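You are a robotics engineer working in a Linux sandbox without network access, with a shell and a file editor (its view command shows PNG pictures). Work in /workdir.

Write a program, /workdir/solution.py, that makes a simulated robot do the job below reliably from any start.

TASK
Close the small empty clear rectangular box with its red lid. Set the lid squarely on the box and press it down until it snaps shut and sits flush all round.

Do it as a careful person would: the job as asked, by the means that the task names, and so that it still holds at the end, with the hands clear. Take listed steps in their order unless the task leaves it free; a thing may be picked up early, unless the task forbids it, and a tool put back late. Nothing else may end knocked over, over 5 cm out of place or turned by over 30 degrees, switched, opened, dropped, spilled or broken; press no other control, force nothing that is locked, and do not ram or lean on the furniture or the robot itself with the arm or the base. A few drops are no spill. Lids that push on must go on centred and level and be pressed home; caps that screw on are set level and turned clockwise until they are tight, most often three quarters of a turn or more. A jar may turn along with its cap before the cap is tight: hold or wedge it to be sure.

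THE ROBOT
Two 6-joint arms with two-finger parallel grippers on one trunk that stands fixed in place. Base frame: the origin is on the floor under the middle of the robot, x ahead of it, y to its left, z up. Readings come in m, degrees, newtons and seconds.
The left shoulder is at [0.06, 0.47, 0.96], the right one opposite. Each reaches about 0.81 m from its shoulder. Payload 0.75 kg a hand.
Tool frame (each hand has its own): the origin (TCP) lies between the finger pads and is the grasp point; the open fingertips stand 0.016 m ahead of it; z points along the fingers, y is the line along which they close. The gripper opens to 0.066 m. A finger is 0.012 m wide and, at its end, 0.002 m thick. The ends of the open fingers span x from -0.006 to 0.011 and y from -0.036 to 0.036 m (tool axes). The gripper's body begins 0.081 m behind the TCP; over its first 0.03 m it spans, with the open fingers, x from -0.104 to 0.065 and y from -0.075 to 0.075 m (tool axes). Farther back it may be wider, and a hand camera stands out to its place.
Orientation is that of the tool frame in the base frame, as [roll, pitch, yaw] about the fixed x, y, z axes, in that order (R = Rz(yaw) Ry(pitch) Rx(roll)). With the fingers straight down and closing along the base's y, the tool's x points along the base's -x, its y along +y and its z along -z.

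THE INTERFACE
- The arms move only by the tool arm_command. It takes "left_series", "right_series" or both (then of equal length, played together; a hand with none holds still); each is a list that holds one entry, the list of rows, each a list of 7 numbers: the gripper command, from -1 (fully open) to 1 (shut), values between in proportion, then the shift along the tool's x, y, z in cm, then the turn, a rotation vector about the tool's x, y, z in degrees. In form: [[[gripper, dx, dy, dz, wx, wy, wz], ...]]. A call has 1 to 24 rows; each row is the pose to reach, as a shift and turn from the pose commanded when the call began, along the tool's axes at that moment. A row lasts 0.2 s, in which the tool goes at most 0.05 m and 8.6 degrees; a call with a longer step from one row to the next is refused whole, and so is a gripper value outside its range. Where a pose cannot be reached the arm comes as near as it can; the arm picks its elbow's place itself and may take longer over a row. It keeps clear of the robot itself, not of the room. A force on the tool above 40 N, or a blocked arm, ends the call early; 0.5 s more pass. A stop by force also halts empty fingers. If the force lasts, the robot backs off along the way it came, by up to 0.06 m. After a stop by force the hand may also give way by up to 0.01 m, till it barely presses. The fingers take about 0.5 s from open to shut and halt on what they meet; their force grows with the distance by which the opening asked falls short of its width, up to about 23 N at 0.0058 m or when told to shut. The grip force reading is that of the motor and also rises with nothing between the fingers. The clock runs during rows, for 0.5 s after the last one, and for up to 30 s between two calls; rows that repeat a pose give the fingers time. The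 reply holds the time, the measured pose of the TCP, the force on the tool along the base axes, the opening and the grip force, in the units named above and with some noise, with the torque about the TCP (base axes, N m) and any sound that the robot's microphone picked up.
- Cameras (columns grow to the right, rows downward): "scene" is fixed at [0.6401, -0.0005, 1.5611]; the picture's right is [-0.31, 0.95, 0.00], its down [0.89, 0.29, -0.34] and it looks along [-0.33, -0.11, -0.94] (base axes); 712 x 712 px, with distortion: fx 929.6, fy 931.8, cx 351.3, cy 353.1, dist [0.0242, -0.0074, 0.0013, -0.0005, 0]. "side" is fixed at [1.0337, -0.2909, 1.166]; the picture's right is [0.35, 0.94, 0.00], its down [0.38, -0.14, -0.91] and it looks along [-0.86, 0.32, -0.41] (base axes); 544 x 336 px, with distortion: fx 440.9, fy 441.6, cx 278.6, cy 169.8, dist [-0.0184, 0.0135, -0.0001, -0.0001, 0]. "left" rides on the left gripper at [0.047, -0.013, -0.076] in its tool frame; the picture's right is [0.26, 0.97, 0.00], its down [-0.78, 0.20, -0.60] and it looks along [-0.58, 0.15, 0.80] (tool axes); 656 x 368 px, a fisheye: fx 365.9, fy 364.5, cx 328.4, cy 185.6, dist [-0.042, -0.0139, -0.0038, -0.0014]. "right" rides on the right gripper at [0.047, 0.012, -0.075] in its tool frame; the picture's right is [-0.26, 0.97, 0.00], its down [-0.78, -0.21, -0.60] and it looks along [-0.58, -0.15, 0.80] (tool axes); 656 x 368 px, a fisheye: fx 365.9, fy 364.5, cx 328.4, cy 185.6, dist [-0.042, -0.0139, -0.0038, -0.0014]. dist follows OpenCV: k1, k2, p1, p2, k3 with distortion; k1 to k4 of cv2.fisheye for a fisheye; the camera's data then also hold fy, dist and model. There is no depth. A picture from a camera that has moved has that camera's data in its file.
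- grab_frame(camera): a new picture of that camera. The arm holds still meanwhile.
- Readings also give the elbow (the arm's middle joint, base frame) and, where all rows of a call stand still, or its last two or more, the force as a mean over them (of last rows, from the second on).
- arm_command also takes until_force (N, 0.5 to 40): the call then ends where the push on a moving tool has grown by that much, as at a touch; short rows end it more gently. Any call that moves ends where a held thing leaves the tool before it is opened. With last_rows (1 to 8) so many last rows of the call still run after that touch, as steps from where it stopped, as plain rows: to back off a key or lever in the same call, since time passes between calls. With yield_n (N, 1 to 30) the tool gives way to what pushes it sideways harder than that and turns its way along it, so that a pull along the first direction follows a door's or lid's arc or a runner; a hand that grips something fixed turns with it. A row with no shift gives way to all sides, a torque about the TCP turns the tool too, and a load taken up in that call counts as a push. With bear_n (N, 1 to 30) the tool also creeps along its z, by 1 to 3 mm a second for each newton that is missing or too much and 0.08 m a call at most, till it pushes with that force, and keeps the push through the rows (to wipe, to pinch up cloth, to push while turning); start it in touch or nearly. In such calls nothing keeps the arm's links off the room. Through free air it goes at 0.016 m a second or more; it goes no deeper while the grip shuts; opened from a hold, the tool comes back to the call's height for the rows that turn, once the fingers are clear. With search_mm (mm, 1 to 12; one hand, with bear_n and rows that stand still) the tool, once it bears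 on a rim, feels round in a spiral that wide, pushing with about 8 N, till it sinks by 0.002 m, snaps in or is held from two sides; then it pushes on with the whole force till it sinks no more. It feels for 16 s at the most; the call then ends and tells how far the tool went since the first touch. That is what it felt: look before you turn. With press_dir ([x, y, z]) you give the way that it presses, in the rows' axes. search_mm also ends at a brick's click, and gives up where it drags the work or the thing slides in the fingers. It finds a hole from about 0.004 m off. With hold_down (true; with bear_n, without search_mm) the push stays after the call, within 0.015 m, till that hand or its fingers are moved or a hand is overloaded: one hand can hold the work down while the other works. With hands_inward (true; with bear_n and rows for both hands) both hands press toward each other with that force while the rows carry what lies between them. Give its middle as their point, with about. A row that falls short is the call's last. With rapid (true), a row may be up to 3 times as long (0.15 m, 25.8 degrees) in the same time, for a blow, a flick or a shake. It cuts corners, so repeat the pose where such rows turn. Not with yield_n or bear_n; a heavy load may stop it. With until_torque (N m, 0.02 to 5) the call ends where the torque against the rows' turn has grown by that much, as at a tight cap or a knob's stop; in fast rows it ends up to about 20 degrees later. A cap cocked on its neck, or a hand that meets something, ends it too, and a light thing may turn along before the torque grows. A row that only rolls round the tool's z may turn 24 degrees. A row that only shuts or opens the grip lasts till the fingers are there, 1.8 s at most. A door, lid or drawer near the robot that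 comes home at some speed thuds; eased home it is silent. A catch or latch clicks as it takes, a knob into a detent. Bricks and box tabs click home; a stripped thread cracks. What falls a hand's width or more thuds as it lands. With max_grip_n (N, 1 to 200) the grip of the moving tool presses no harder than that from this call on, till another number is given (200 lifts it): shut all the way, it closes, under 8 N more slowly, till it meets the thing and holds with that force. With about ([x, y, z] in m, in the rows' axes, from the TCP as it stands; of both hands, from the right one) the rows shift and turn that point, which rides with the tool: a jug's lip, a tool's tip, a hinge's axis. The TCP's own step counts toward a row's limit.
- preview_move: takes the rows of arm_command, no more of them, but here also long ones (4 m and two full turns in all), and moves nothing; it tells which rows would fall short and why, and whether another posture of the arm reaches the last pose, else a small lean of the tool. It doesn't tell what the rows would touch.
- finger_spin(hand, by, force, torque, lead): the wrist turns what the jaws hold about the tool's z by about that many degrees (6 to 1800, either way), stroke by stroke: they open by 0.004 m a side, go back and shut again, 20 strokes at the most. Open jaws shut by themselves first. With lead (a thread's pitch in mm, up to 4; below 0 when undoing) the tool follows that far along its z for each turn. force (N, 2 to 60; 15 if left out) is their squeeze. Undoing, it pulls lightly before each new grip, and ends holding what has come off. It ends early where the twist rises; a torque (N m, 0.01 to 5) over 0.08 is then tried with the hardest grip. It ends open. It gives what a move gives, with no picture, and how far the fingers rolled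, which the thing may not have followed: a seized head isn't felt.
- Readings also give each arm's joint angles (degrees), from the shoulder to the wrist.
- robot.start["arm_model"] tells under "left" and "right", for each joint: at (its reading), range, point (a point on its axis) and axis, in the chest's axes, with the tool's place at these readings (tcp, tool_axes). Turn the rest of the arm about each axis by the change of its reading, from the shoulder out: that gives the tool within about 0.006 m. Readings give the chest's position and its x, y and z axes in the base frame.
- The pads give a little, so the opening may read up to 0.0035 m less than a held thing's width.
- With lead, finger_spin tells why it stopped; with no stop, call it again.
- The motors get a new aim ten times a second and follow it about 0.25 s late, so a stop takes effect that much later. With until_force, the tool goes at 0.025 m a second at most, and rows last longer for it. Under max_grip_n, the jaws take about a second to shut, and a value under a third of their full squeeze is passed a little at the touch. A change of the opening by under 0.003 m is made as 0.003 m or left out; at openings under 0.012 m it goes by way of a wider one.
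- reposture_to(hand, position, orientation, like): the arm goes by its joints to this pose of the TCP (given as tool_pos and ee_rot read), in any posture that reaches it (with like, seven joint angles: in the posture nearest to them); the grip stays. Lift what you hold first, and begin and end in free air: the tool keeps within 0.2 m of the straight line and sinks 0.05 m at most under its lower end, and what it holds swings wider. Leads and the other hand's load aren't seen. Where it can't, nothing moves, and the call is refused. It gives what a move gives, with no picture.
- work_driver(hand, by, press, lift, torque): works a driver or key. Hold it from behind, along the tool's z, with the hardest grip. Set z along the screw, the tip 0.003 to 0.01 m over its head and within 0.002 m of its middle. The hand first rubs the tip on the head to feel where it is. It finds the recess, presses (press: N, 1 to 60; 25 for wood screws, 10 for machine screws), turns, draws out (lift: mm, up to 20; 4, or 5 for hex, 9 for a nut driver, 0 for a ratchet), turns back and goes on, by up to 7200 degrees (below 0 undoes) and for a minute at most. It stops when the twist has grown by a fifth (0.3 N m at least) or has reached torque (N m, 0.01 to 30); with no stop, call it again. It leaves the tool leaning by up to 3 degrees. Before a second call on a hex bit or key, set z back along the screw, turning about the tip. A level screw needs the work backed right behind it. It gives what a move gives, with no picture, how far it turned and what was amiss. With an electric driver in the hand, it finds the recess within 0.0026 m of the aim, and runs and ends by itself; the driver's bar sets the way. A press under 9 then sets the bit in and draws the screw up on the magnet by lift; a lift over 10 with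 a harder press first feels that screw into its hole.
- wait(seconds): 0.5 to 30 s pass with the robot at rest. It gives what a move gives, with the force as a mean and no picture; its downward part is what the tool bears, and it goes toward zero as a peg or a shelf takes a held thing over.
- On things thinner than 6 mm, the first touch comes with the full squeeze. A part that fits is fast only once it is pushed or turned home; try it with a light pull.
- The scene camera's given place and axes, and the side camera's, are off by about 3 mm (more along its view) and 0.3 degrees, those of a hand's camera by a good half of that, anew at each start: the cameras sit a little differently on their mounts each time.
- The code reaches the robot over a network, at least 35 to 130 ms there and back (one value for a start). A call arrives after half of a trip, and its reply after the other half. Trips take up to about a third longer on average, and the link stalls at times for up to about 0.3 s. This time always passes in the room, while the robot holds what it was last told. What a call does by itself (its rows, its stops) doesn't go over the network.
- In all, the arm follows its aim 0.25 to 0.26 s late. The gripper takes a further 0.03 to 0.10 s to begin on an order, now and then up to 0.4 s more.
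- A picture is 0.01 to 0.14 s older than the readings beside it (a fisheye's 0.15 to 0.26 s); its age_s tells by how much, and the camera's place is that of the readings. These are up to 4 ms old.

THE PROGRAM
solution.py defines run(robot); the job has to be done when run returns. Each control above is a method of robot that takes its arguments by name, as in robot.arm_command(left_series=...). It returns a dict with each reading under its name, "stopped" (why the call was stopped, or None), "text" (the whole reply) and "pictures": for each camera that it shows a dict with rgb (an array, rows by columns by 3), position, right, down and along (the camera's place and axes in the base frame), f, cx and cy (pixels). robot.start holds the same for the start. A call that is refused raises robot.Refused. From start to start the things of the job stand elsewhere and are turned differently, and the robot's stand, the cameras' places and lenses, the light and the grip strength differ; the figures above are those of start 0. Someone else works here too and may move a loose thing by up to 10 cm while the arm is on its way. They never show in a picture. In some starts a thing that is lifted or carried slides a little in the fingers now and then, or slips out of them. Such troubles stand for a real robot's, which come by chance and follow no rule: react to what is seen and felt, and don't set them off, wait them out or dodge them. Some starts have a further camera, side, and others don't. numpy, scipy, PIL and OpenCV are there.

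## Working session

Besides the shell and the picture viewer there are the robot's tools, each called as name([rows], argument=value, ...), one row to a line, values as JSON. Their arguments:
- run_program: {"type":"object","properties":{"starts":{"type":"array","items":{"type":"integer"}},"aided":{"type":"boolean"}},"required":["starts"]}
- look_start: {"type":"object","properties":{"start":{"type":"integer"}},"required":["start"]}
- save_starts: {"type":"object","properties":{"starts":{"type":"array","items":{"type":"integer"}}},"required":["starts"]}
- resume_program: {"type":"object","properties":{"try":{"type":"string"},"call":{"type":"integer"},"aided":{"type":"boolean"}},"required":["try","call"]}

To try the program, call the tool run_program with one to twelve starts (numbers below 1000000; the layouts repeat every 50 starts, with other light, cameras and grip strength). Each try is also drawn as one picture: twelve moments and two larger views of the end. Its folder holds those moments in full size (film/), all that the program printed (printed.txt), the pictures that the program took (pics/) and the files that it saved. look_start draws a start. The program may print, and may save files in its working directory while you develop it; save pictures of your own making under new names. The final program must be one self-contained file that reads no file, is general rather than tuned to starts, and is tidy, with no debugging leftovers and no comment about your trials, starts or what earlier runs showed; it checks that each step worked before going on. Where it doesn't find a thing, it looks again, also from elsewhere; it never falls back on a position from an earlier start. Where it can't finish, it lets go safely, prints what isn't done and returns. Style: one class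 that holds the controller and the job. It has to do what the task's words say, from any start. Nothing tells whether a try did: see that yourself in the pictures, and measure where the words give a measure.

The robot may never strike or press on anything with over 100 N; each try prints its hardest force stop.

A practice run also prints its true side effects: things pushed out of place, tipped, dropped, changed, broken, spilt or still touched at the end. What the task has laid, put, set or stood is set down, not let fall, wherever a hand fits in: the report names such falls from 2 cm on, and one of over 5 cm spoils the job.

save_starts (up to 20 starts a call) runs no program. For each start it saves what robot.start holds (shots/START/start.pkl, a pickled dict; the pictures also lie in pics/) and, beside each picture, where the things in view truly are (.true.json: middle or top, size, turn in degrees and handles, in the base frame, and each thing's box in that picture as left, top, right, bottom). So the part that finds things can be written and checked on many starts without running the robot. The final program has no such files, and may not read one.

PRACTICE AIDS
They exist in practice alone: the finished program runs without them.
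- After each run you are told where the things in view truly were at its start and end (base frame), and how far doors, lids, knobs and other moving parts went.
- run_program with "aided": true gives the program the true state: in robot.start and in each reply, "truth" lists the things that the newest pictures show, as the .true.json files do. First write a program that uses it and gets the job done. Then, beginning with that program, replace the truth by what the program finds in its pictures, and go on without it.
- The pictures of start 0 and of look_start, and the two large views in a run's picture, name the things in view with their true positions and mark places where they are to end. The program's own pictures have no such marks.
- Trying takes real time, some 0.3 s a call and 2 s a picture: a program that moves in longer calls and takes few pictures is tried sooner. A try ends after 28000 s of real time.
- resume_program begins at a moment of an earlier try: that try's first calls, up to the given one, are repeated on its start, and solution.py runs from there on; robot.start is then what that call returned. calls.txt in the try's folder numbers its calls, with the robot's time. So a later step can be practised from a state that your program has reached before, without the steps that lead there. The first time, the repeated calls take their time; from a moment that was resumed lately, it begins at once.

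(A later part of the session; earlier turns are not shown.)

```bash
cd /workdir && sed -n 1,420p core.py
```

```text
"""Close the clear box with its red lid.

The lid is wider than the gripper opens, so it is pinched by the edges of one of its end tabs.
Poses are 4 x 4 matrices in metres; small differences between poses are in mm and degrees.
"""
import itertools
from contextlib import suppress
from operator import itemgetter
from types import SimpleNamespace

import cv2
import numpy as np
from numpy.linalg import inv, norm
from scipy.ndimage import gaussian_filter
from scipy.spatial import ConvexHull
from scipy.spatial.transform import Rotation


def pose(shift=(0, 0, 0), turn=(0, 0, 0)):
    """The pose with this origin and this rotation vector."""
    matrix = np.eye(4)
    matrix[:3, :3] = cv2.Rodrigues(np.radians(np.array(turn, float)))[0]
    matrix[:3, 3] = shift
    return matrix


def apply(matrix, points):
    return np.asarray(points) @ matrix[:3, :3].T + matrix[:3, 3]


def unit(vectors):
    return vectors / norm(vectors, axis=-1, keepdims=True)


def between(start, end):
    """The shift and the turn, in the outer frame's axes, that lead from one pose to another."""
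    turn = Rotation.from_matrix(end[:3, :3] @ start[:3, :3].T).as_rotvec(degrees=True)
    return np.r_[1000 * (end[:3, 3] - start[:3, 3]), turn]


def moved(start, step):
    """The pose that such a shift and turn lead to."""
    return pose(start[:3, 3] + np.asarray(step[:3]) / 1000, step[3:]) @ pose(-start[:3, 3]) @ start


def raised(start, height):
    return pose((0, 0, height)) @ start


def levelled(start, height=None):
    """The level pose that has the same place and heading, at another height if one is given."""
    place = start[:3, 3] if height is None else (*start[:2, 3], height)
    return pose(place, (0, 0, np.degrees(np.arctan2(start[1, 0], start[0, 0]))))


def tilt(matrix):
    return np.degrees(np.arccos(np.clip(matrix[2, 2], -1, 1)))


def ring(length, width, radius, height, spacing):
    """Points round a level rounded rectangle, and their outward directions."""
    a, b, arc = length / 2 - radius, width / 2 - radius, radius * np.pi / 2
    count = round((a + b + arc) / spacing)
    run = (np.arange(count) + 0.5) * (a + b + arc) / count
    angle = np.clip((run - b) / radius, 0, np.pi / 2)
    out = np.c_[np.cos(angle), np.sin(angle), np.zeros(count)]
    points = np.c_[a - np.maximum(run - b - arc, 0), np.minimum(run, b), np.full(count, height)]
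    return [np.vstack([q, q[::-1] * [-1, 1, 1], q * [-1, -1, 1], q[::-1] * [1, -1, 1]])
            for q in (points + radius * out, out)]


class BoxCloser:
    # The lid's frame lies in the middle of its skirt's lower edge, x along its length.
    LID = (0.170, 0.098, 0.030)
    LID_HEIGHT, LID_FLOOR, TAB_DROP, TAB_WIDTH = 0.017, 0.013, 0.010, 0.050
    # The box's frame is that of a lid lying loose in its seat. The rim is a round bead.
    RIM, RIM_HEIGHT, BEAD = (0.157, 0.085, 0.0235), 0.0055, (0.0025, 0.0035)
    SEAT_HEIGHT = 0.052
    # The lid is carried, and its held end hooked over the rim, with its far end raised by this angle.
    LEAN = 10

    # The corners of a fingertip in the tool's frame, and the tool with its fingers down.
    TIP_FRONT, TIP_REAR = np.array([-0.0013, 0, 0.016]), np.array([0.009, 0, 0.016])
    OPEN, AJAR, SHUT = -1.0, -0.85, 1.0
    DOWN, ABOUT_FACE = pose(turn=(0, 180, 0)), pose(turn=(0, 0, 180))
    # How far each joint stops short of its aim, going down and going up, and how much that may differ.
    LAG, LAG_RANGE = np.array([[-0.15, -1.6, -0.1, 0, -0.5, 0], [0.15, 0.7, 0.5, 0, -0.1, 0]]), (0.5, 1.3, 1.2, 2, 2, 2)
    PITCHES = (26, 22, 18, 14, 10)
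    SAFE_HEIGHT, HAND_OVER_COST = 0.22, 3
    MIDDLE = np.array([0.45, 0, 0])  # Both hands reach well here.
    # The hand's camera, and the (x, z) that it has to stay ahead of or above: the robot's own platform.
    LENS, PLATFORM = np.array([0.047, 0, -0.075]), (0.195, 0.845)
    # Points up the front and rear edges of both fingers when they are ajar, the four tips first.
    FINGERS = np.array([(x + run * dx, side * (0.03 + run * dy), 0.016 - run) for run in np.arange(0, 0.06, 0.005)
                        for x, dx, dy in ((-0.0013, -0.18, 0), (0.009, 0.235, 0.32)) for side in (1, -1)])

    def __init__(self, robot):
        self.robot, self.reading = robot, robot.start
        self.arms = [self.make_arm(name) for name in ("right", "left")]
        self.lid_parts = self.make_lid()
        self.table = self.box = self.lid = self.holder = None
        self.spot = self.stand = None  # Where the lid and the box were first seen.
        self.placed = self.snapped = self.box_stayed = False
        self.pulls = self.puts = self.slides = self.troubles = self.hitches = 0
        self.way_in = np.zeros(3)  # The direction in which a hand has come to the box unhindered.

    def call(self, control, **arguments):
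        try:
            reply = getattr(self.robot, control)(**arguments)
        except self.robot.Refused as refusal:
            raise RuntimeError(f"a call was refused: {refusal}") from refusal
        self.snapped |= any(line.startswith("heard") and "snap" in line for line in reply["text"].splitlines())
        return reply

    # ---- Arms ----

    def make_arm(self, name):
        model, used = self.reading["arm_model"][name], [0, 1, 3, 4, 5, 6]
        chest = np.array(self.reading["chest position"])
        home = pose(chest + model["tcp"], Rotation.from_matrix(np.transpose(model["tool_axes"])).as_rotvec(degrees=True))
        arm = SimpleNamespace(
            name=name, used=used, home=home, zero=np.array(model["at"])[used], limits=np.array(model["range"])[used],
            points=np.array(model["point"])[used] + chest, axes=unit(np.array(model["axis"])[used]),
            lag=self.LAG.copy(), way=np.zeros(6, int), offsets=np.zeros(6), bias=np.eye(4), mount=None,
            grip=self.OPEN, held=None, setbacks=[], knocks=[])
        arm.aim = self.read_pose(arm)
        return arm

    def read_pose(self, arm):
        turn = Rotation.from_euler("xyz", self.reading[arm.name + "_ee_rot"], degrees=True)
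        return pose(self.reading[arm.name + "_tool_pos"], turn.as_rotvec(degrees=True))

    def tool(self, arm):
        """Where the tool is: its reading, put right by what the cameras have shown."""
        return self.forward(arm, self.joints(arm) + arm.offsets)[0] @ arm.bias

    def calibrate(self, arm, tool):
        """Take this for the tool's true pose. Most of the difference is put down to the joints."""
        angles = self.joints(arm)
        read, jacobian = self.forward(arm, angles)
        weighted, prior = jacobian.T / np.repeat([4, 0.7], 3) ** 2, np.diag(np.array([1, 1, 1.5, 2.5, 2.5, 2.5]) ** -2)
        arm.offsets = np.linalg.solve(weighted @ jacobian + prior, weighted @ between(read, tool))
        arm.bias = inv(self.forward(arm, angles + arm.offsets)[0]) @ tool

    def joints(self, arm):
        angles = np.array(self.reading[arm.name + "_joint angles"])[arm.used]
        exact = self.inverse(arm, self.read_pose(arm), angles)
        return angles if exact is None else exact

    @staticmethod
    def forward(arm, angles):
        """The tool's pose at these joint angles, and its Jacobian."""
        link, axes, points = np.eye(4), [], []
        for axis, point, angle in zip(arm.axes, arm.points, angles - arm.zero):
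            axes.append(link[:3, :3] @ axis)
            points.append(apply(link, point))
            turn = pose(turn=axis * angle)
            turn[:3, 3] = point - turn[:3, :3] @ point
            link = link @ turn
        tool = link @ arm.home
        return tool, np.c_[np.radians(1000 * np.cross(axes, tool[:3, 3] - points)), axes].T

    @staticmethod
    def reach(arm, tool):
        """The way from the shoulder to the wrist."""
        return apply(tool @ inv(arm.home), arm.points[4]) - arm.points[1]

    def inverse(self, arm, goal, near=None):
        """Joint angles for a pose, or None. With no posture to be near to, the wrist bends down."""
        wrist = self.reach(arm, goal)
        if norm(wrist) > 0.61:
            return None
        angles = near
        if near is None:
            waist = np.degrees(np.arctan2(wrist[1], wrist[0]))
            heading = np.degrees(np.arctan2(-goal[1, 0], -goal[0, 0]))
            side = np.sign(arm.axes[0, 2])
            angles = np.array([side * waist, 20, 90, 0, 60, (side * (waist - heading) + 180) % 360 - 180])
        weights = np.array([1, 1, 1, 3, 3, 3])
        for _ in range(30):
            tool, jacobian = self.forward(arm, angles)
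            error, jacobian = between(tool, goal) * weights, jacobian * weights[:, None]
            if norm(error) < 0.05:
                if near is None and angles[4] < 0:
                    angles = (angles * [1, 1, 1, 1, -1, 1] + [180, 180, 180, 0, 180, 0]) % 360 - 180
                return angles if np.all((angles > arm.limits[:, 0]) & (angles < arm.limits[:, 1])) else None
            step = np.linalg.solve(jacobian.T @ jacobian + 0.01 * np.eye(6), jacobian.T @ error)
            angles = angles + step * min(1, 25 / abs(step).max())
        return None

    def send(self, arm, aims):
        """Command a series of tool poses, as they read."""
        rows = [arm.aim]
        for aim in aims:
            start, step = rows[-1], between(rows[-1], aim)
            count = int(max(norm(step[:3]) / 45, norm(step[3:]) / 8)) + 1
            rows += [moved(start, step * (k + 1) / count) for k in range(count)]
        for first in range(1, len(rows), 24):
            part = rows[first:first + 24]
            steps = [between(np.eye(4), inv(arm.aim) @ row) / [10, 10, 10, 1, 1, 1] for row in part]
            series = {arm.name + "_series": [[[arm.grip, *step.tolist()] for step in steps]]}
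            self.reading = self.call("arm_command", **series)
            arm.aim = part[-1]
            if self.reading["stopped"]:
                arm.aim = self.read_pose(arm)
                if "left the tool" not in self.reading["stopped"]:
                    arm.knocks.append(aims[-1])
                raise RuntimeError(f"the {arm.name} arm was stopped: {self.reading['stopped']}")
            if "out of reach" in self.reading["text"]:
                arm.aim = self.forward(arm, self.joints(arm) + self.LAG[arm.way, np.arange(6)])[0]
                arm.knocks.append(aims[-1])
                raise RuntimeError(f"the {arm.name} arm fell short of its aim")

    @staticmethod
    def eased(count):
        """Parts of a way of so many strides, with a gentle start and end: the soft joints overshoot otherwise."""
        strides = np.r_[0.5, np.ones(count - 1), 0.4, 0.1]
        return np.cumsum(strides) / strides.sum()

    def follow(self, arm, postures, learn=False):
        """Pass through joint postures. Each joint is aimed past its goal by the lag that it has shown."""
        last, aims, each = self.joints(arm), [], np.arange(6)
        moving = abs(postures - last).max(0) > 0.05
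        for posture in postures:
            arm.way = np.where(moving, posture > last, arm.way)
            aimed, last = posture + arm.lag[arm.way, each], posture
            aims.append(self.forward(arm, aimed)[0])
        self.send(arm, aims + aims[-1:])
        if learn:
            change = np.clip(last - self.joints(arm), -1.5, 1.5)
            arm.lag[arm.way[:3], each[:3]] += (change * moving)[:3]
            arm.lag[:, 3:] += 0.4 * change[3:]
            arm.lag = np.clip(arm.lag, self.LAG - self.LAG_RANGE, self.LAG + self.LAG_RANGE)

    def move(self, arm, goal, stride=20, about=np.eye(4), learn=False):
        """Move a frame that rides with the tool straight to a pose, at most stride mm a row."""
        start = self.tool(arm) @ about
        step, postures = between(start, goal), [self.joints(arm) + arm.offsets]
        for part in self.eased(int(max(norm(step[:3]), 5 * norm(step[3:])) / stride) + 1):
            postures.append(self.inverse(arm, moved(start, step * part) @ inv(arm.bias @ about), postures[-1]))
            if postures[-1] is None:
                raise RuntimeError(f"the {arm.name} arm cannot reach along that way")
        self.follow(arm, postures[1:] - arm.offsets, learn)

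    def settle(self, arm, goal, tolerance, stride=10, about=np.eye(4), tries=5):
        """Move until the frame is within so many mm of the pose."""
        for _ in range(tries):
            self.move(arm, goal, stride, about, learn=True)
            error = between(self.tool(arm) @ about, goal)
            left = np.hypot(norm(error[:3]), norm(error[3:]))
            if left < tolerance or (left > 10 and self.bearing(arm) > 20):
                break
        if left > 10:
            arm.knocks.append(goal @ inv(about))
            raise RuntimeError(f"something holds the {arm.name} arm back")

    def drawn_in(self, arm, tool, most):
        """This pose, nearer to the shoulder if the arm would be stretched farther than so many metres."""
        wrist = self.reach(arm, tool)
        return pose(unit(wrist) * min(0, most - norm(wrist))) @ tool

    def aloft(self, arm, tool):
        """The pose above this one at a safe height."""
        height = 0.96 if self.table is None else self.table + self.SAFE_HEIGHT
        return self.drawn_in(arm, raised(tool, max(0, height - tool[2, 3])), 0.56)

    def travel(self, arm, goal):
        """Take an empty hand to a pose by way of a safe height, and open it there."""
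        arm.offsets, arm.bias = np.zeros(6), np.eye(4)
        here, above = self.tool(arm), self.aloft(arm, goal)
        if self.aloft(arm, here)[2, 3] > here[2, 3] + 0.02:
            self.move(arm, self.aloft(arm, here), 30)
        start, end, arm.grip = self.joints(arm), self.inverse(arm, above), self.OPEN
        if end is None:
            raise RuntimeError(f"the {arm.name} arm cannot reach that place")
        self.follow(arm, start + np.outer(self.eased(int(abs(end - start).max() / 5) + 1), end - start))
        if not np.allclose(above, goal):
            self.move(arm, goal, 25)

    def park(self, arm):
        goal = pose((0.33, 0.96 * arm.points[1, 1], 1.02)) @ self.DOWN
        if norm(between(self.tool(arm), goal)[:3]) > 40:
            self.travel(arm, goal)

    def free_arms(self):
        return [arm for arm in self.arms if arm is not self.holder]

    def park_arms(self):
        for arm in self.free_arms():
            self.park(arm)

    def swing(self, arm, angle):
        """Turn the whole arm outward about its base."""
        turn = np.eye(6)[0] * angle * np.sign(arm.points[1, 1] * arm.axes[0, 2])
        self.follow(arm, self.joints(arm) + np.outer(self.eased(round(abs(angle) / 2.5)), turn))

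    def set_grip(self, arm, grip):
        arm.grip = grip
        self.send(arm, [arm.aim] * 5)

    def bearing(self, arm):
        return self.reading[arm.name + "_wrist_force"][2]

    def holds_tab(self, arm):
        return -0.0035 < self.reading[arm.name + "_finger_gap"] - self.TAB_WIDTH < 0.0005

    # ---- Pictures ----

    def look(self, camera):
        """A new picture; a hand's camera is placed by the corrected tool pose."""
        view = self.make_view(self.call("grab_frame", camera=camera)["pictures"][camera])
        for arm in self.arms:
            if arm.name == camera:
                view.pose = inv(self.read_pose(arm)) @ view.pose
                if arm.mount is None and arm.grip == self.OPEN:
                    tips = self.fit(view, np.eye(4), self.finger_outline, self.dark_edges, (22, 12, 6, 3, 3), (3, 0.15))
                    arm.mount = inv(tips.pose) if tips.share > 0.8 else None
                view.pose = (np.eye(4) if arm.mount is None else arm.mount) @ view.pose
                self.mask_fingers(view, self.reading[camera + "_finger_gap"])
                view.pose = self.tool(arm) @ view.pose
        return view

    def mask_fingers(self, view, gap):
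        runs = np.linspace(0, 4, 9)[:, None]
        for side in (1, -1):
            edges = [self.TIP_FRONT + runs * [-0.0036, 0, -0.02], self.TIP_REAR + runs * [0.0047, 0.0064 * side, -0.02]]
            finger = np.vstack([edges[0], edges[1] + [0, 0.002 * side, 0]]) + [0, side * gap / 2, 0]
            view.clear &= ~self.region(view, finger, 4)

    def region(self, view, points, margin):
        """The pixels that a convex thing covers, grown or shrunk by a margin."""
        mask = np.zeros(view.clear.shape, np.uint8)
        cv2.fillConvexPoly(mask, cv2.convexHull(self.project(view, points).round().astype(np.int32)), 1)
        return (cv2.dilate if margin > 0 else cv2.erode)(mask, np.ones((2 * abs(margin) + 1,) * 2)) > 0

    def lid_colour(self, view, lid):
        """How much each pixel's colour is one that the lid shows in this picture; glare turns it pale."""
        red, green, blue = cv2.split(view.rgb)
        bins = np.clip([green / 12, (red - green) / 3 + 4, (green - blue) / 3 + 10], 0, 21).astype(int)
        bins, points = np.ravel_multi_index(bins, (22,) * 3), apply(lid, np.vstack(self.lid_parts))
        inside, around = self.region(view, points, -5), self.region(view, points, 60) & ~self.region(view, points, 16)
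        own, other = (gaussian_filter(np.bincount(bins[mask & view.clear], minlength=22 ** 3).reshape(22, 22, 22) / 1.0, 0.7)
                      for mask in (inside, around))
        learnt = (own / (own + 2 * other + 0.5)).ravel()[bins] * (red - green > 12)
        return np.maximum(view.red, 0.3 * learnt).astype(np.float32)

    @staticmethod
    def make_view(picture):
        axes = Rotation.from_matrix(np.transpose([picture["right"], picture["down"], picture["along"]]))
        rgb = cv2.GaussianBlur(np.asarray(picture["rgb"], np.float32), (0, 0), 0.6)
        red, green, blue = cv2.split(rgb)
        off_hue = np.maximum(abs(green - blue) - 0.15 * (red - green), 0)  # Orange and pink are not the lid's red.
        fisheye = picture.get("model") == "fisheye"
        return SimpleNamespace(
            pose=pose(picture["position"], axes.as_rotvec(degrees=True)), rgb=rgb,
            least=0.6 if fisheye else 1,  # This much of an outline counts, even if less of it is in view.
            clear=np.pad(np.ones(np.array(red.shape) - 10, bool), 5),
            red=np.maximum(red - green - 2 * off_hue, 0) / (red + green + 25), blue=np.log(blue + 20), light=rgb.max(2),
            focal=np.array([picture["f"], picture.get("fy", picture["f"])]), centre=np.array([picture["cx"], picture["cy"]]),
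            dist=np.array(picture.get("dist", np.zeros(5)), float), fisheye=fisheye)

    @staticmethod
    def project(view, points):
        x, y, z = np.moveaxis(apply(inv(view.pose), points), -1, 0)
        d = view.dist
        if view.fisheye:
            radius = np.hypot(x, y) + 1e-12
            angle = np.minimum(np.arctan2(radius, z), 1.3)
            gain = angle * np.polyval([*d[::-1], 1], angle ** 2) / radius
            u, v = x * gain, y * gain
        else:
            x, y = np.clip([x, y] / np.maximum(z, 1e-3), -1, 1)
            square = x * x + y * y
            gain = np.polyval([d[4], d[1], d[0], 1], square) + 2 * (d[2] * y + d[3] * x)
            u, v = x * gain + d[3] * square, y * gain + d[2] * square
        return np.stack([u, v], -1) * view.focal + view.centre

    @staticmethod
    def sample(image, pixels):
        return cv2.remap(image, pixels.astype(np.float32), None, cv2.INTER_LINEAR, borderMode=cv2.BORDER_REPLICATE)

    @staticmethod
    def in_picture(view, pixels):
        columns, rows = np.moveaxis(np.clip(pixels, 0, np.array(view.clear.shape[::-1]) - 1).astype(int), -1, 0)
        return view.clear[rows, columns]

    # ---- Outlines: points as seen from an eye in the thing's frame, and the directions across them ----

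    def make_lid(self):
        layers = [(0, 0)] + [(0.0035 * (1 - np.cos(a)), self.LID_HEIGHT - 0.0039 * (1 - np.sin(a)))
                             for a in np.radians([0, 30, 60, 90])]
        body = [ring(*(np.array(self.LID) - inset * np.array([2, 2, 1])), z, 0.004)[0] for inset, z in layers]
        end, side = self.LID[0] / 2, self.TAB_WIDTH / 2
        tab = np.array(list(itertools.product((end - 0.002, end), (-side, side), (-self.TAB_DROP, 0.012))))
        return [np.vstack(body), tab, tab * [-1, 1, 1]]

    def lid_outline(self, eye):
        ahead = -unit(eye)
        right = unit(np.cross(ahead, [0.3, 0.5, 0.81]))

        def flat(points):
            return (points - eye) @ np.c_[right, np.cross(ahead, right)] / ((points - eye) @ ahead)[:, None]

        hulls = [ConvexHull(flat(part)) for part in self.lid_parts]
        points, normals = [], []
        for part, hull, spacing in zip(self.lid_parts, hulls, (0.004, 0.002, 0.002)):
            corners = part[hull.vertices]
            sides = np.roll(corners, -1, 0) - corners
            lengths = norm(np.cross(sides, unit(corners - eye)), axis=1)
            runs = np.r_[0, np.cumsum(lengths)]
            marks = np.arange(spacing / 2, runs[-1], spacing)
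            k = np.searchsorted(runs, marks) - 1
            point = corners[k] + sides[k] * ((marks - runs[k]) / lengths[k])[:, None]
            normal = unit(np.cross(sides[k], point - eye))
            normal *= np.sign(np.sum(normal * (point - part.mean(0)), 1))[:, None]
            beside = np.c_[flat(point + 0.0005 * normal), np.ones(len(point))]
            free = np.all([(beside @ other.equations.T).max(1) > 0 for other in hulls], 0)
            free &= (point[:, 2] > -1e-4) | (norm(eye) < 0.45)  # From high above, the tabs look dark rather than red.
            points.append(point[free])
            normals.append(normal[free])
```

```bash
cd /workdir && sed -n 420,760p core.py
```

```text
            normals.append(normal[free])
        return np.vstack(points), np.vstack(normals)

    def box_outline(self, eye):
        points, out = ring(*self.RIM, self.RIM_HEIGHT, 0.003)
        return points, unit(np.cross(np.cross([0, 0, 1], out), points - eye))

    def finger_outline(self, eye):
        points, normals = [], []
        for side in (1, -1):
            front, rear = (corner + [0, 0.033 * side, 0] for corner in (self.TIP_FRONT, self.TIP_REAR))
            for start, edge in ((front, [-0.0036, 0, -0.02]), (front, rear - front), (rear, [0.0047, 0.0064 * side, -0.02])):
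                normal = unit(np.cross(edge, start - eye))
                normal *= np.sign(normal @ (start - (front + rear) / 2 + [0, 0, 0.01]))
                points.append(start + np.outer(np.linspace(0.15, 0.85, 8), edge))
                normals.append(np.tile(normal, (8, 1)))
        return np.vstack(points), np.vstack(normals)

    # ---- Edge finders: read(image, d) gives the picture d pixels across each outline point ----

    @staticmethod
    def peak(scores, offsets):
        k = np.clip(scores.argmax(1), 1, len(offsets) - 2)
        before, best, after = (scores[np.arange(len(k)), k + i] for i in (-1, 0, 1))
        fine = np.clip(0.5 * (after - before) / np.maximum(2 * best - before - after, 1e-6), -1, 1)
        return offsets[k] + fine * (offsets[1] - offsets[0]), best

    def red_edges(self, view, read, offsets, scale, normals):
        inner, inside, outside, outer = (read(view.lid, offsets + d) for d in (-3, -2, 2, 3))
        scores = (inside - outside) * (inner > 0.13) * (outer < 0.16) * (1 - 0.3 * abs(offsets) / offsets[-1])
        rough, found = offsets[scores.argmax(1)], scores.max(1) > 0.06
        colours = read(view.rgb, rough[:, None] + np.arange(-3, 3.1, 0.5))
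        lid, beyond = colours[:, :2].mean(1, keepdims=True), colours[:, -2:].mean(1, keepdims=True)
        cover = np.sum((colours - beyond) * (lid - beyond), 2) / (np.sum((lid - beyond) ** 2, 2) + 1e-6)
        if found.any() and not view.fisheye:  # Something far darker than the lid may be an arm in front of it.
            found &= (beyond.max((1, 2)) > 0.4 * np.median(lid[found, 0, 0])) | (offsets[-1] < 6)
        return rough + (np.clip(cover, -0.1, 1.1).sum(1) - 6.5) / 2, found

    def bead_edges(self, view, read, offsets, scale, normals):
        half = 1000 * (np.interp(abs(normals[:, 2]), (0, 1), self.BEAD) * scale)[:, None]
        blur = np.clip(0.3 * half, 1, 1.5)
        falls = [read(view.blue, offsets + side * (half - blur)) - read(view.blue, offsets + side * (half + blur))
                 for side in (1, -1)]
        offset, best = self.peak(np.sqrt(np.prod(np.clip(falls, 0, 0.12) + 0.01, 0)), offsets)
        return offset, best > 0.03

    def dark_edges(self, view, read, offsets, scale, normals):
        deep, inside, outside = (read(view.light, offsets + d) for d in (-4, -1.5, 1.5))
        darkest = inside.min(1, keepdims=True)
        offset, best = self.peak((outside - inside) / (darkest + 20) * np.minimum(1, (darkest + 40) / (deep + 1)), offsets)
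        return offset, best > 0.25

    # ---- Finding things ----

    def fit(self, view, guess, outline, edges, reaches, slack):
        """Pull an outline onto the edges within so many pixels of it.

        slack is how far off the guess may be, as (mm, degrees) or for all six freedoms. Returns the pose,
        its information matrix and the share of the outline that lies on edges.
        """
        place, prior = guess, np.diag(np.repeat(slack, 6 // len(slack)) ** -2.0)
        for reach in reaches:
            points, normals = outline(apply(inv(place), view.pose[:3, 3]))
            points, normals = apply(place, points), normals @ place[:3, :3].T
            pixels = self.project(view, points)
            across = self.project(view, points + normals / 1000) - pixels
            scale = norm(across, axis=1) + 1e-9
            across /= scale[:, None]

            def read(image, distance):
                return self.sample(image, pixels[:, None] + across[:, None] * distance[..., None])

            offset, found = edges(view, read, np.arange(-reach, reach + 0.1, 0.5), scale, normals)
            found &= self.in_picture(view, pixels + across * offset[:, None])
            jacobian = np.c_[normals, np.radians(1000 * np.cross(points - place[:3, 3], normals))] * scale[:, None]
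            step, spread = np.zeros(6), max(0.4, reach / 5)
            for patience in (4, 2, 1, 1):
                weights = found / (spread ** 2 + ((offset - jacobian @ step) / patience) ** 2) / 1.5
                information = jacobian.T @ (jacobian * weights[:, None])
                step = np.linalg.solve(information + prior, jacobian.T @ (weights * offset) + prior @ between(place, guess))
            place = moved(place, step)
        visible = max(self.in_picture(view, pixels).sum(), len(pixels) * view.least)
        share = np.sum(found & (abs(offset - jacobian @ step) < 1)) / visible
        return SimpleNamespace(pose=place, information=information, share=share)

    def fit_lid(self, view, guesses, reach=25, slack=(20, 10)):
        reaches = [r for r in (40, 25, 15, 8, 5) if r <= reach] + [3, 3]
        view.lid = view.red
        fits = [self.fit(view, guess, self.lid_outline, self.red_edges, reaches, slack) for guess in guesses]
        best = max(fits, key=lambda fit: fit.share)
        if best.share < 0.9 and view.fisheye:
            view.lid = self.lid_colour(view, best.pose)
            fits += [self.fit(view, guess, self.lid_outline, self.red_edges, reaches, slack) for guess in (best.pose, guesses[0])]
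        return max(fits, key=lambda fit: fit.share)

    def fit_box(self, view, guess, slack, reaches=(15, 10, 6, 4, 3)):
        return self.fit(view, guess, self.box_outline, self.bead_edges, reaches, slack)

    def search(self, view, image, shape, height, band):
        """Scored places for a level rounded rectangle that is bright in the image, or has a bright band for a rim."""
        cell, margin = 0.002, 45
        x, y = np.meshgrid(np.arange(0.1, 0.85, cell), np.arange(-0.5, 0.5, cell), indexing="ij")
        pixels = self.project(view, np.stack([x, y, np.full_like(x, height)], -1))
        plan, seen = self.sample(cv2.GaussianBlur(image, (0, 0), 0.8), pixels), self.in_picture(view, pixels)
        falls = []
        for angle in np.arange(24) * np.pi / 12:
            shift = np.float32([[1, 0, -2.5 * np.sin(angle)], [0, 1, -2.5 * np.cos(angle)]])
            beside = cv2.warpAffine(plan, shift, plan.shape[::-1], borderMode=cv2.BORDER_REPLICATE)
            falls.append(np.tanh((plan - beside) / 0.05) * seen)
        if band:
            falls = [0.35 * a + 0.15 * b + 0.5 * np.minimum(a, b) for a, b in zip(falls, falls[12:] + falls[:12])]
        points, out = ring(*shape, 0, 0.007)
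        rows, columns = np.array(plan.shape) - 2 * margin
        found = []
        for yaw in range(0, 180, 3):
            turn = pose(turn=(0, 0, yaw))
            cells = np.round(apply(turn, points)[:, :2] / cell).astype(int) + margin
            ways = np.round((np.arctan2(out[:, 1], out[:, 0]) + np.radians(yaw)) * 12 / np.pi).astype(int) % 24
            scores = sum(falls[way][i:i + rows, j:j + columns] for (i, j), way in zip(cells, ways)) / len(points)
            at = tuple(np.array(np.unravel_index(scores.argmax(), scores.shape)) + margin)
            found.append((scores.max(), pose((x[at], y[at], height)) @ turn))
        return sorted(found, key=itemgetter(0), reverse=True)

    def find_lid(self, view):
        heights = np.arange(0.66, 0.87, 0.03) if self.table is None else self.table + np.array([0.02, 0.045, 0.07])
        shape, image = np.array(self.LID) - [0.005, 0.005, 0.0025], np.clip(view.red, 0.12, 0.3)
        _, place = max((self.search(view, image, shape, height, False)[0] for height in heights), key=itemgetter(0))
        place = raised(place, -self.LID_HEIGHT / 2)
        guesses = [place @ pose(turn=turn) for turn in ((0, 0, 0), (25, 0, 0), (-25, 0, 0), (0, 20, 0), (0, -20, 0))]
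        for _ in range(2):
            leaning = self.fit_lid(view, guesses, 15, (30, 15))
            level = self.fit_lid(view, [place, levelled(leaning.pose)], 15, (30, 30, 30, 0.3, 0.3, 10))
            place, guesses = levelled(level.pose), [leaning.pose, level.pose]
        support = self.box if self.placed or self.snapped else self.spot
        rests = support is None or (level.share > 0.8 and abs(level.pose - support)[2, 3] < 0.009)
        lid = level if not view.fisheye and (rests or level.share > leaning.share - 0.05) else leaning
        return lid.pose if lid.share > 0.55 and heights[0] - 0.04 < lid.pose[2, 3] < heights[-1] + 0.02 else None

    def find_box(self, view):
        slack, options = (15, 5) if view.fisheye else (10, 10, 6, 0.1, 0.1, 5), []
        view.clear &= view.red < 0.2
        for score, place in self.search(view, view.blue, self.RIM, self.table + self.SEAT_HEIGHT + self.RIM_HEIGHT, True)[:8]:
            box = self.fit_box(view, raised(place, -self.RIM_HEIGHT), slack, (8, 5, 3, 3))
            options.append((score + box.share, box.pose))
        score, box = max(options, key=itemgetter(0))
        return box if score > 1.08 else None

    def correct(self, arm, supposed, seen):
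        """Put the tool's pose right, as far as a fit tells where a thing that rides with it truly is."""
        tool, lever = self.tool(arm), np.eye(6)
        lever[:3, 3:] = np.radians(1000 * np.cross(np.eye(3), supposed[:3, 3] - tool[:3, 3])).T
        weight, prior = lever.T @ seen.information / 4, np.diag(np.array([20, 20, 6, 0.5, 0.5, 6]) ** -2)
        step = np.linalg.solve(weight @ lever + prior, weight @ between(supposed, seen.pose))
        self.calibrate(arm, moved(tool, step))

    # ---- Planning ----

    def grasp(self, pitch, depth=0.0):
        """The tool's pose in the frame of a lid that it holds by the tab at -x.

        With no depth the fingertips end just above the tab's lower edge. Their front edges touch the
        skirt, and their front corners reach in under it, the farther the more the fingers lean.
        """
        turn = pose(turn=(0, -pitch, 0)) @ self.DOWN
        front, rear = apply(turn, [self.TIP_FRONT, self.TIP_REAR])
        below = min(0.006, self.TAB_DROP - (front[2] - rear[2])) + depth
        return pose((0.0002 * pitch - self.LID[0] / 2, 0, -below) - front) @ turn

    def hover(self, ahead, height, lean=LEAN):
        """The lid's pose in the box's frame, with the held end so far ahead of its place and above it."""
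        end = self.LID[0] / 2
        return pose((ahead - end, 0, height), (0, -lean, 0)) @ pose((end, 0, 0))

    def carried(self, lid, lean=LEAN):
        return levelled(lid, self.box[2, 3] + 0.07) @ pose(turn=(0, -lean, 0))

    def lifted(self, arm, grasp, lid):
        """The pose that a lid is lifted to before it is carried."""
        return self.drawn_in(arm, self.carried(lid) @ grasp, 0.575) @ inv(grasp)

    def strain(self, arm, tools):
        """How awkward a series of tool poses is for an arm; infinite if it cannot follow them."""
        worst, angles = 0, None
        for tool in tools:
            angles = self.inverse(arm, tool, angles)
            ahead, above = apply(tool, self.LENS)[::2] - self.PLATFORM
            room = ahead + max(above, 0)
            if angles is None or angles[4] < 6 or angles[2] < 35 or room < 0:
                return np.inf
            excess = [(64 - angles[2]) / 11, (22 - angles[4]) / 7, (0.025 - room) / 0.012,
                      *(20 - (arm.limits[:, 1] - angles)) / 8, *(20 - (angles - arm.limits[:, 0])) / 8]
            setbacks = sum(norm(between(tool, place) * [1, 1, 0.5, 15, 15, 15]) < 60 for place in arm.setbacks)
            knocks = sum(norm(between(tool, place) * [1, 1, 0.5, 2, 2, 2]) < 70 for place in arm.knocks)
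            worst = max(worst, np.sum(np.maximum(excess, 0) ** 2) + 2 * setbacks + 40 * knocks)
        return worst if worst < 80 else np.inf

    def grasp_depth(self, lid, pitch):
        """How deep the fingertips may go at a tab without meeting the table that the lid rests on."""
        lowest = apply(lid, np.vstack(self.lid_parts))[:, 2].min()
        floor = lowest if lowest < self.table + 0.02 else self.table
        return min(0.001 * (not self.lies_flat(lid)), apply(lid @ self.grasp(pitch), self.FINGERS[:4])[:, 2].min() - floor)

    def gap_to_box(self, tool):
        """How far the fingers at this pose stay from the box's rim and the walls below it."""
        gaps = apply(inv(self.box) @ tool, self.FINGERS)[:, None] - ring(*self.RIM, self.RIM_HEIGHT, 0.004)[0]
        return norm(np.maximum(gaps, [-1, -1, 0]), axis=2).min() - self.BEAD[1]

    def leg(self, arm, grasp, start, *ends):
        """The strain of carrying the lid from one pose to others."""
        first = self.lifted(arm, grasp, start)
        step = between(first, self.carried(ends[0]))
        way = [*ends, *(moved(first, step * part) for part in (1, 0.66, 0.33, 0)), start]
        return self.strain(arm, [lid @ grasp for lid in way]) + (step[5] / 150) ** 2

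    def plan(self, arm, grasp, lid, limit=np.inf):
        """The cheapest way to the box with this hold: (cost, next pose of the lid, taker, taker's pitch)."""
        seats, hook = (self.box, self.box @ self.ABOUT_FACE), self.hover(-0.008, 0.007)
        best = min(((self.leg(arm, grasp, lid, seat, seat @ hook), seat, None, None) for seat in seats), key=itemgetter(0))
        other = self.arms[arm is self.arms[0]]
        places = [lid[:3, 3] + part * (self.box - lid)[:3, 3] for part in (0.45, 0.9)] + [self.MIDDLE]
        for place, heading, lean in itertools.product(places, range(0, 360, 20), (self.LEAN, 0)):
            if min(best[0], limit) < self.HAND_OVER_COST:
                break
            meeting = self.carried(pose(place, (0, 0, heading)), lean)
            first = self.HAND_OVER_COST + self.leg(arm, grasp, lid, meeting)
            for seat, pitch in itertools.product(seats, self.PITCHES):
                crowding = max(0, tilt(grasp) - pitch - 150)  # The two hands meet unless they lean apart.
                cost = first + self.pitch_cost(pitch) + crowding ** 2
                if cost < min(best[0], limit):
                    cost += self.leg(other, self.grasp(pitch), meeting @ self.ABOUT_FACE, seat, seat @ hook)
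                    best = min(best, (cost, meeting, other, pitch), key=itemgetter(0))
        return best

    @staticmethod
    def pitch_cost(pitch):
        return ((pitch - 23) / 7) ** 2

    def plan_pick(self):
        """The cheapest pick: (cost, arm, the lid's pose with the tab to take at -x, the fingers' pitch)."""
        best = (np.inf, None, None, None)
        for pitch, arm, lid in itertools.product(self.PITCHES, self.arms, (self.lid, self.lid @ self.ABOUT_FACE)):
            depth = self.grasp_depth(lid, pitch)
            grasp, way = self.grasp(pitch, depth), ((0, 0), (0.011, 0.006), (0.015, 0.025), (pitch / 750, 0.07))
            tools = [lid @ pose((-back, 0, up)) @ grasp for back, up in way]
            excess = [-depth / 0.0012, (0.005 - min(map(self.gap_to_box, tools))) / 0.002, (150 - tilt(tools[0])) / 5]
            untried = not self.lies_flat(lid) and lid[:3, 0] @ self.way_in < 0
            cost = self.strain(arm, tools) + self.pitch_cost(pitch) + np.sum(np.maximum(excess, 0) ** 2) + 5 * untried
            if cost < best[0]:
                cost += self.plan(arm, grasp, lid, best[0] - cost)[0]
                best = min(best, (cost, arm, lid, pitch), key=itemgetter(0))
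        return best

    def free_place(self, arm):
        """Where the held lid can be laid: where it was found, across the box or, failing these, right below."""
        lid, spot = self.tool(arm) @ arm.held, pose((0.01, 0, 0)) @ self.spot
        across = [self.box @ pose((0, 0, self.RIM_HEIGHT + self.BEAD[1]), (0, 0, angle)) for angle in (60, 90, 120)]
        taken = np.all(abs(apply(inv(self.box) @ spot, self.lid_parts[0])[:, :2]) < np.array(self.RIM[:2]) / 2, 1).any()
        over_box = norm((lid - self.box)[:2, 3]) < 0.09
        options = [(50, levelled(lid, (across[0] if over_box else spot)[2, 3]))]
        for extra, place in [(100 * taken, spot)] + [(5, place) for place in across]:
            for end in (place, place @ self.ABOUT_FACE):
                options.append((extra + self.leg(arm, inv(arm.held), lid, end), end))
        return min(options, key=itemgetter(0))[1]

    def plan_touch(self, point, slide, past=0):
        """The handier arm, and its pose with the shut fingertips at a point, or so far past it, before they slide on."""
        options = []
        for arm, pitch in itertools.product(self.free_arms(), (20, 27, 34, 41, 48)):
            reach = unit((point - arm.points[1]) * [1, 1, 0])
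            turn = pose(turn=(0, 0, np.degrees(np.arctan2(reach[1], reach[0])))) @ pose(turn=(0, -pitch, 0)) @ self.DOWN
            tool = pose(point) @ turn @ pose([0, 0, past] - self.TIP_REAR)
            strain = max(self.strain(arm, [tool, raised(tool, 0.06)]), min(self.strain(arm, [pose(slide) @ tool]), 30))
            options.append((strain + self.pitch_cost(pitch), arm, tool))
        return min(options, key=itemgetter(0))[1:]

    # ---- Sighting ----

    def scout(self, finder):
        """Look for a thing with the free hands: from high above first, then from close by."""
        for arm in self.free_arms():
            found = None
            for outward in (0.06, 0.24):
                with suppress(RuntimeError):
                    self.travel(arm, pose((0.27, outward * np.sign(arm.points[1, 1]), 1.04)) @ self.DOWN)
                    view = self.look(arm.name)
                    rough = finder(view)
                    if rough is not None:
                        close = pose(rough[:3, 3] - apply(view.pose, (0, 0, 0.28))) @ self.tool(arm)
                        self.travel(arm, self.drawn_in(arm, close, 0.56))
                        found = finder(self.look(arm.name))
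                if found is not None:
                    break
            hand = self.tool(arm)[:3, 3]
            self.park(arm)
            if found is not None:  # A small lean is the hand's, not the thing's.
                turn = between(found, levelled(found))[3:] * (tilt(found) < 10)
                return pose(hand, turn) @ pose(-hand) @ found
        return None

    def locate_box(self, view, insist):
        """Take the box's place from the scene camera's picture; returns whether it is in there."""
        box = in_view = self.find_box(view)
        if box is None and insist:
            box = self.scout(self.find_box)
        if box is not None:
            self.box = levelled(box, self.table + self.SEAT_HEIGHT)
            self.stand = self.box if self.stand is None else self.stand
        elif insist:
            raise RuntimeError("the box is not to be seen")
        return in_view is not None

    def check_box(self):
        """Find the box anew and note whether it has stayed in its place."""
        before = self.box
        in_view = self.locate_box(self.look("scene"), insist=True)
        self.box_stayed = in_view and min(norm(between(self.box, seat)) for seat in (before, before @ self.ABOUT_FACE)) < 4

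    def survey(self):
        """With the arms out of the way, find the lid, and the box unless the lid covers it."""
        self.park_arms()
        view = self.look("scene")
        self.lid, self.placed = self.find_lid(view), self.placed or self.snapped
        if self.lid is None or tilt(self.lid) > 7 or (self.placed and not self.covers(self.lid)):
            close = self.scout(self.find_lid)  # From afar, a level lid may seem to lean or to lie too low.
            if self.lid is None or (close is not None and tilt(close) < 1):
                self.lid = close
        if self.lid is None:
            raise RuntimeError("the lid is not to be seen")
        if self.table is None:
            self.table, self.spot = self.lid[2, 3] - self.TAB_DROP, levelled(self.lid)
        if self.lies_flat(self.lid):
            self.lid = levelled(self.lid, self.spot[2, 3])
        self.placed = self.placed and self.covers(self.lid)
        if not self.placed:
            self.locate_box(view, insist=self.box is None or self.lies_flat(self.lid))

    def lies_flat(self, lid):
        return lid[2, 3] < self.table + 0.022 and tilt(lid) < 7

    def covers(self, lid):
        return (self.box - lid)[2, 3] < 0.016 and tilt(lid) < 8
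```

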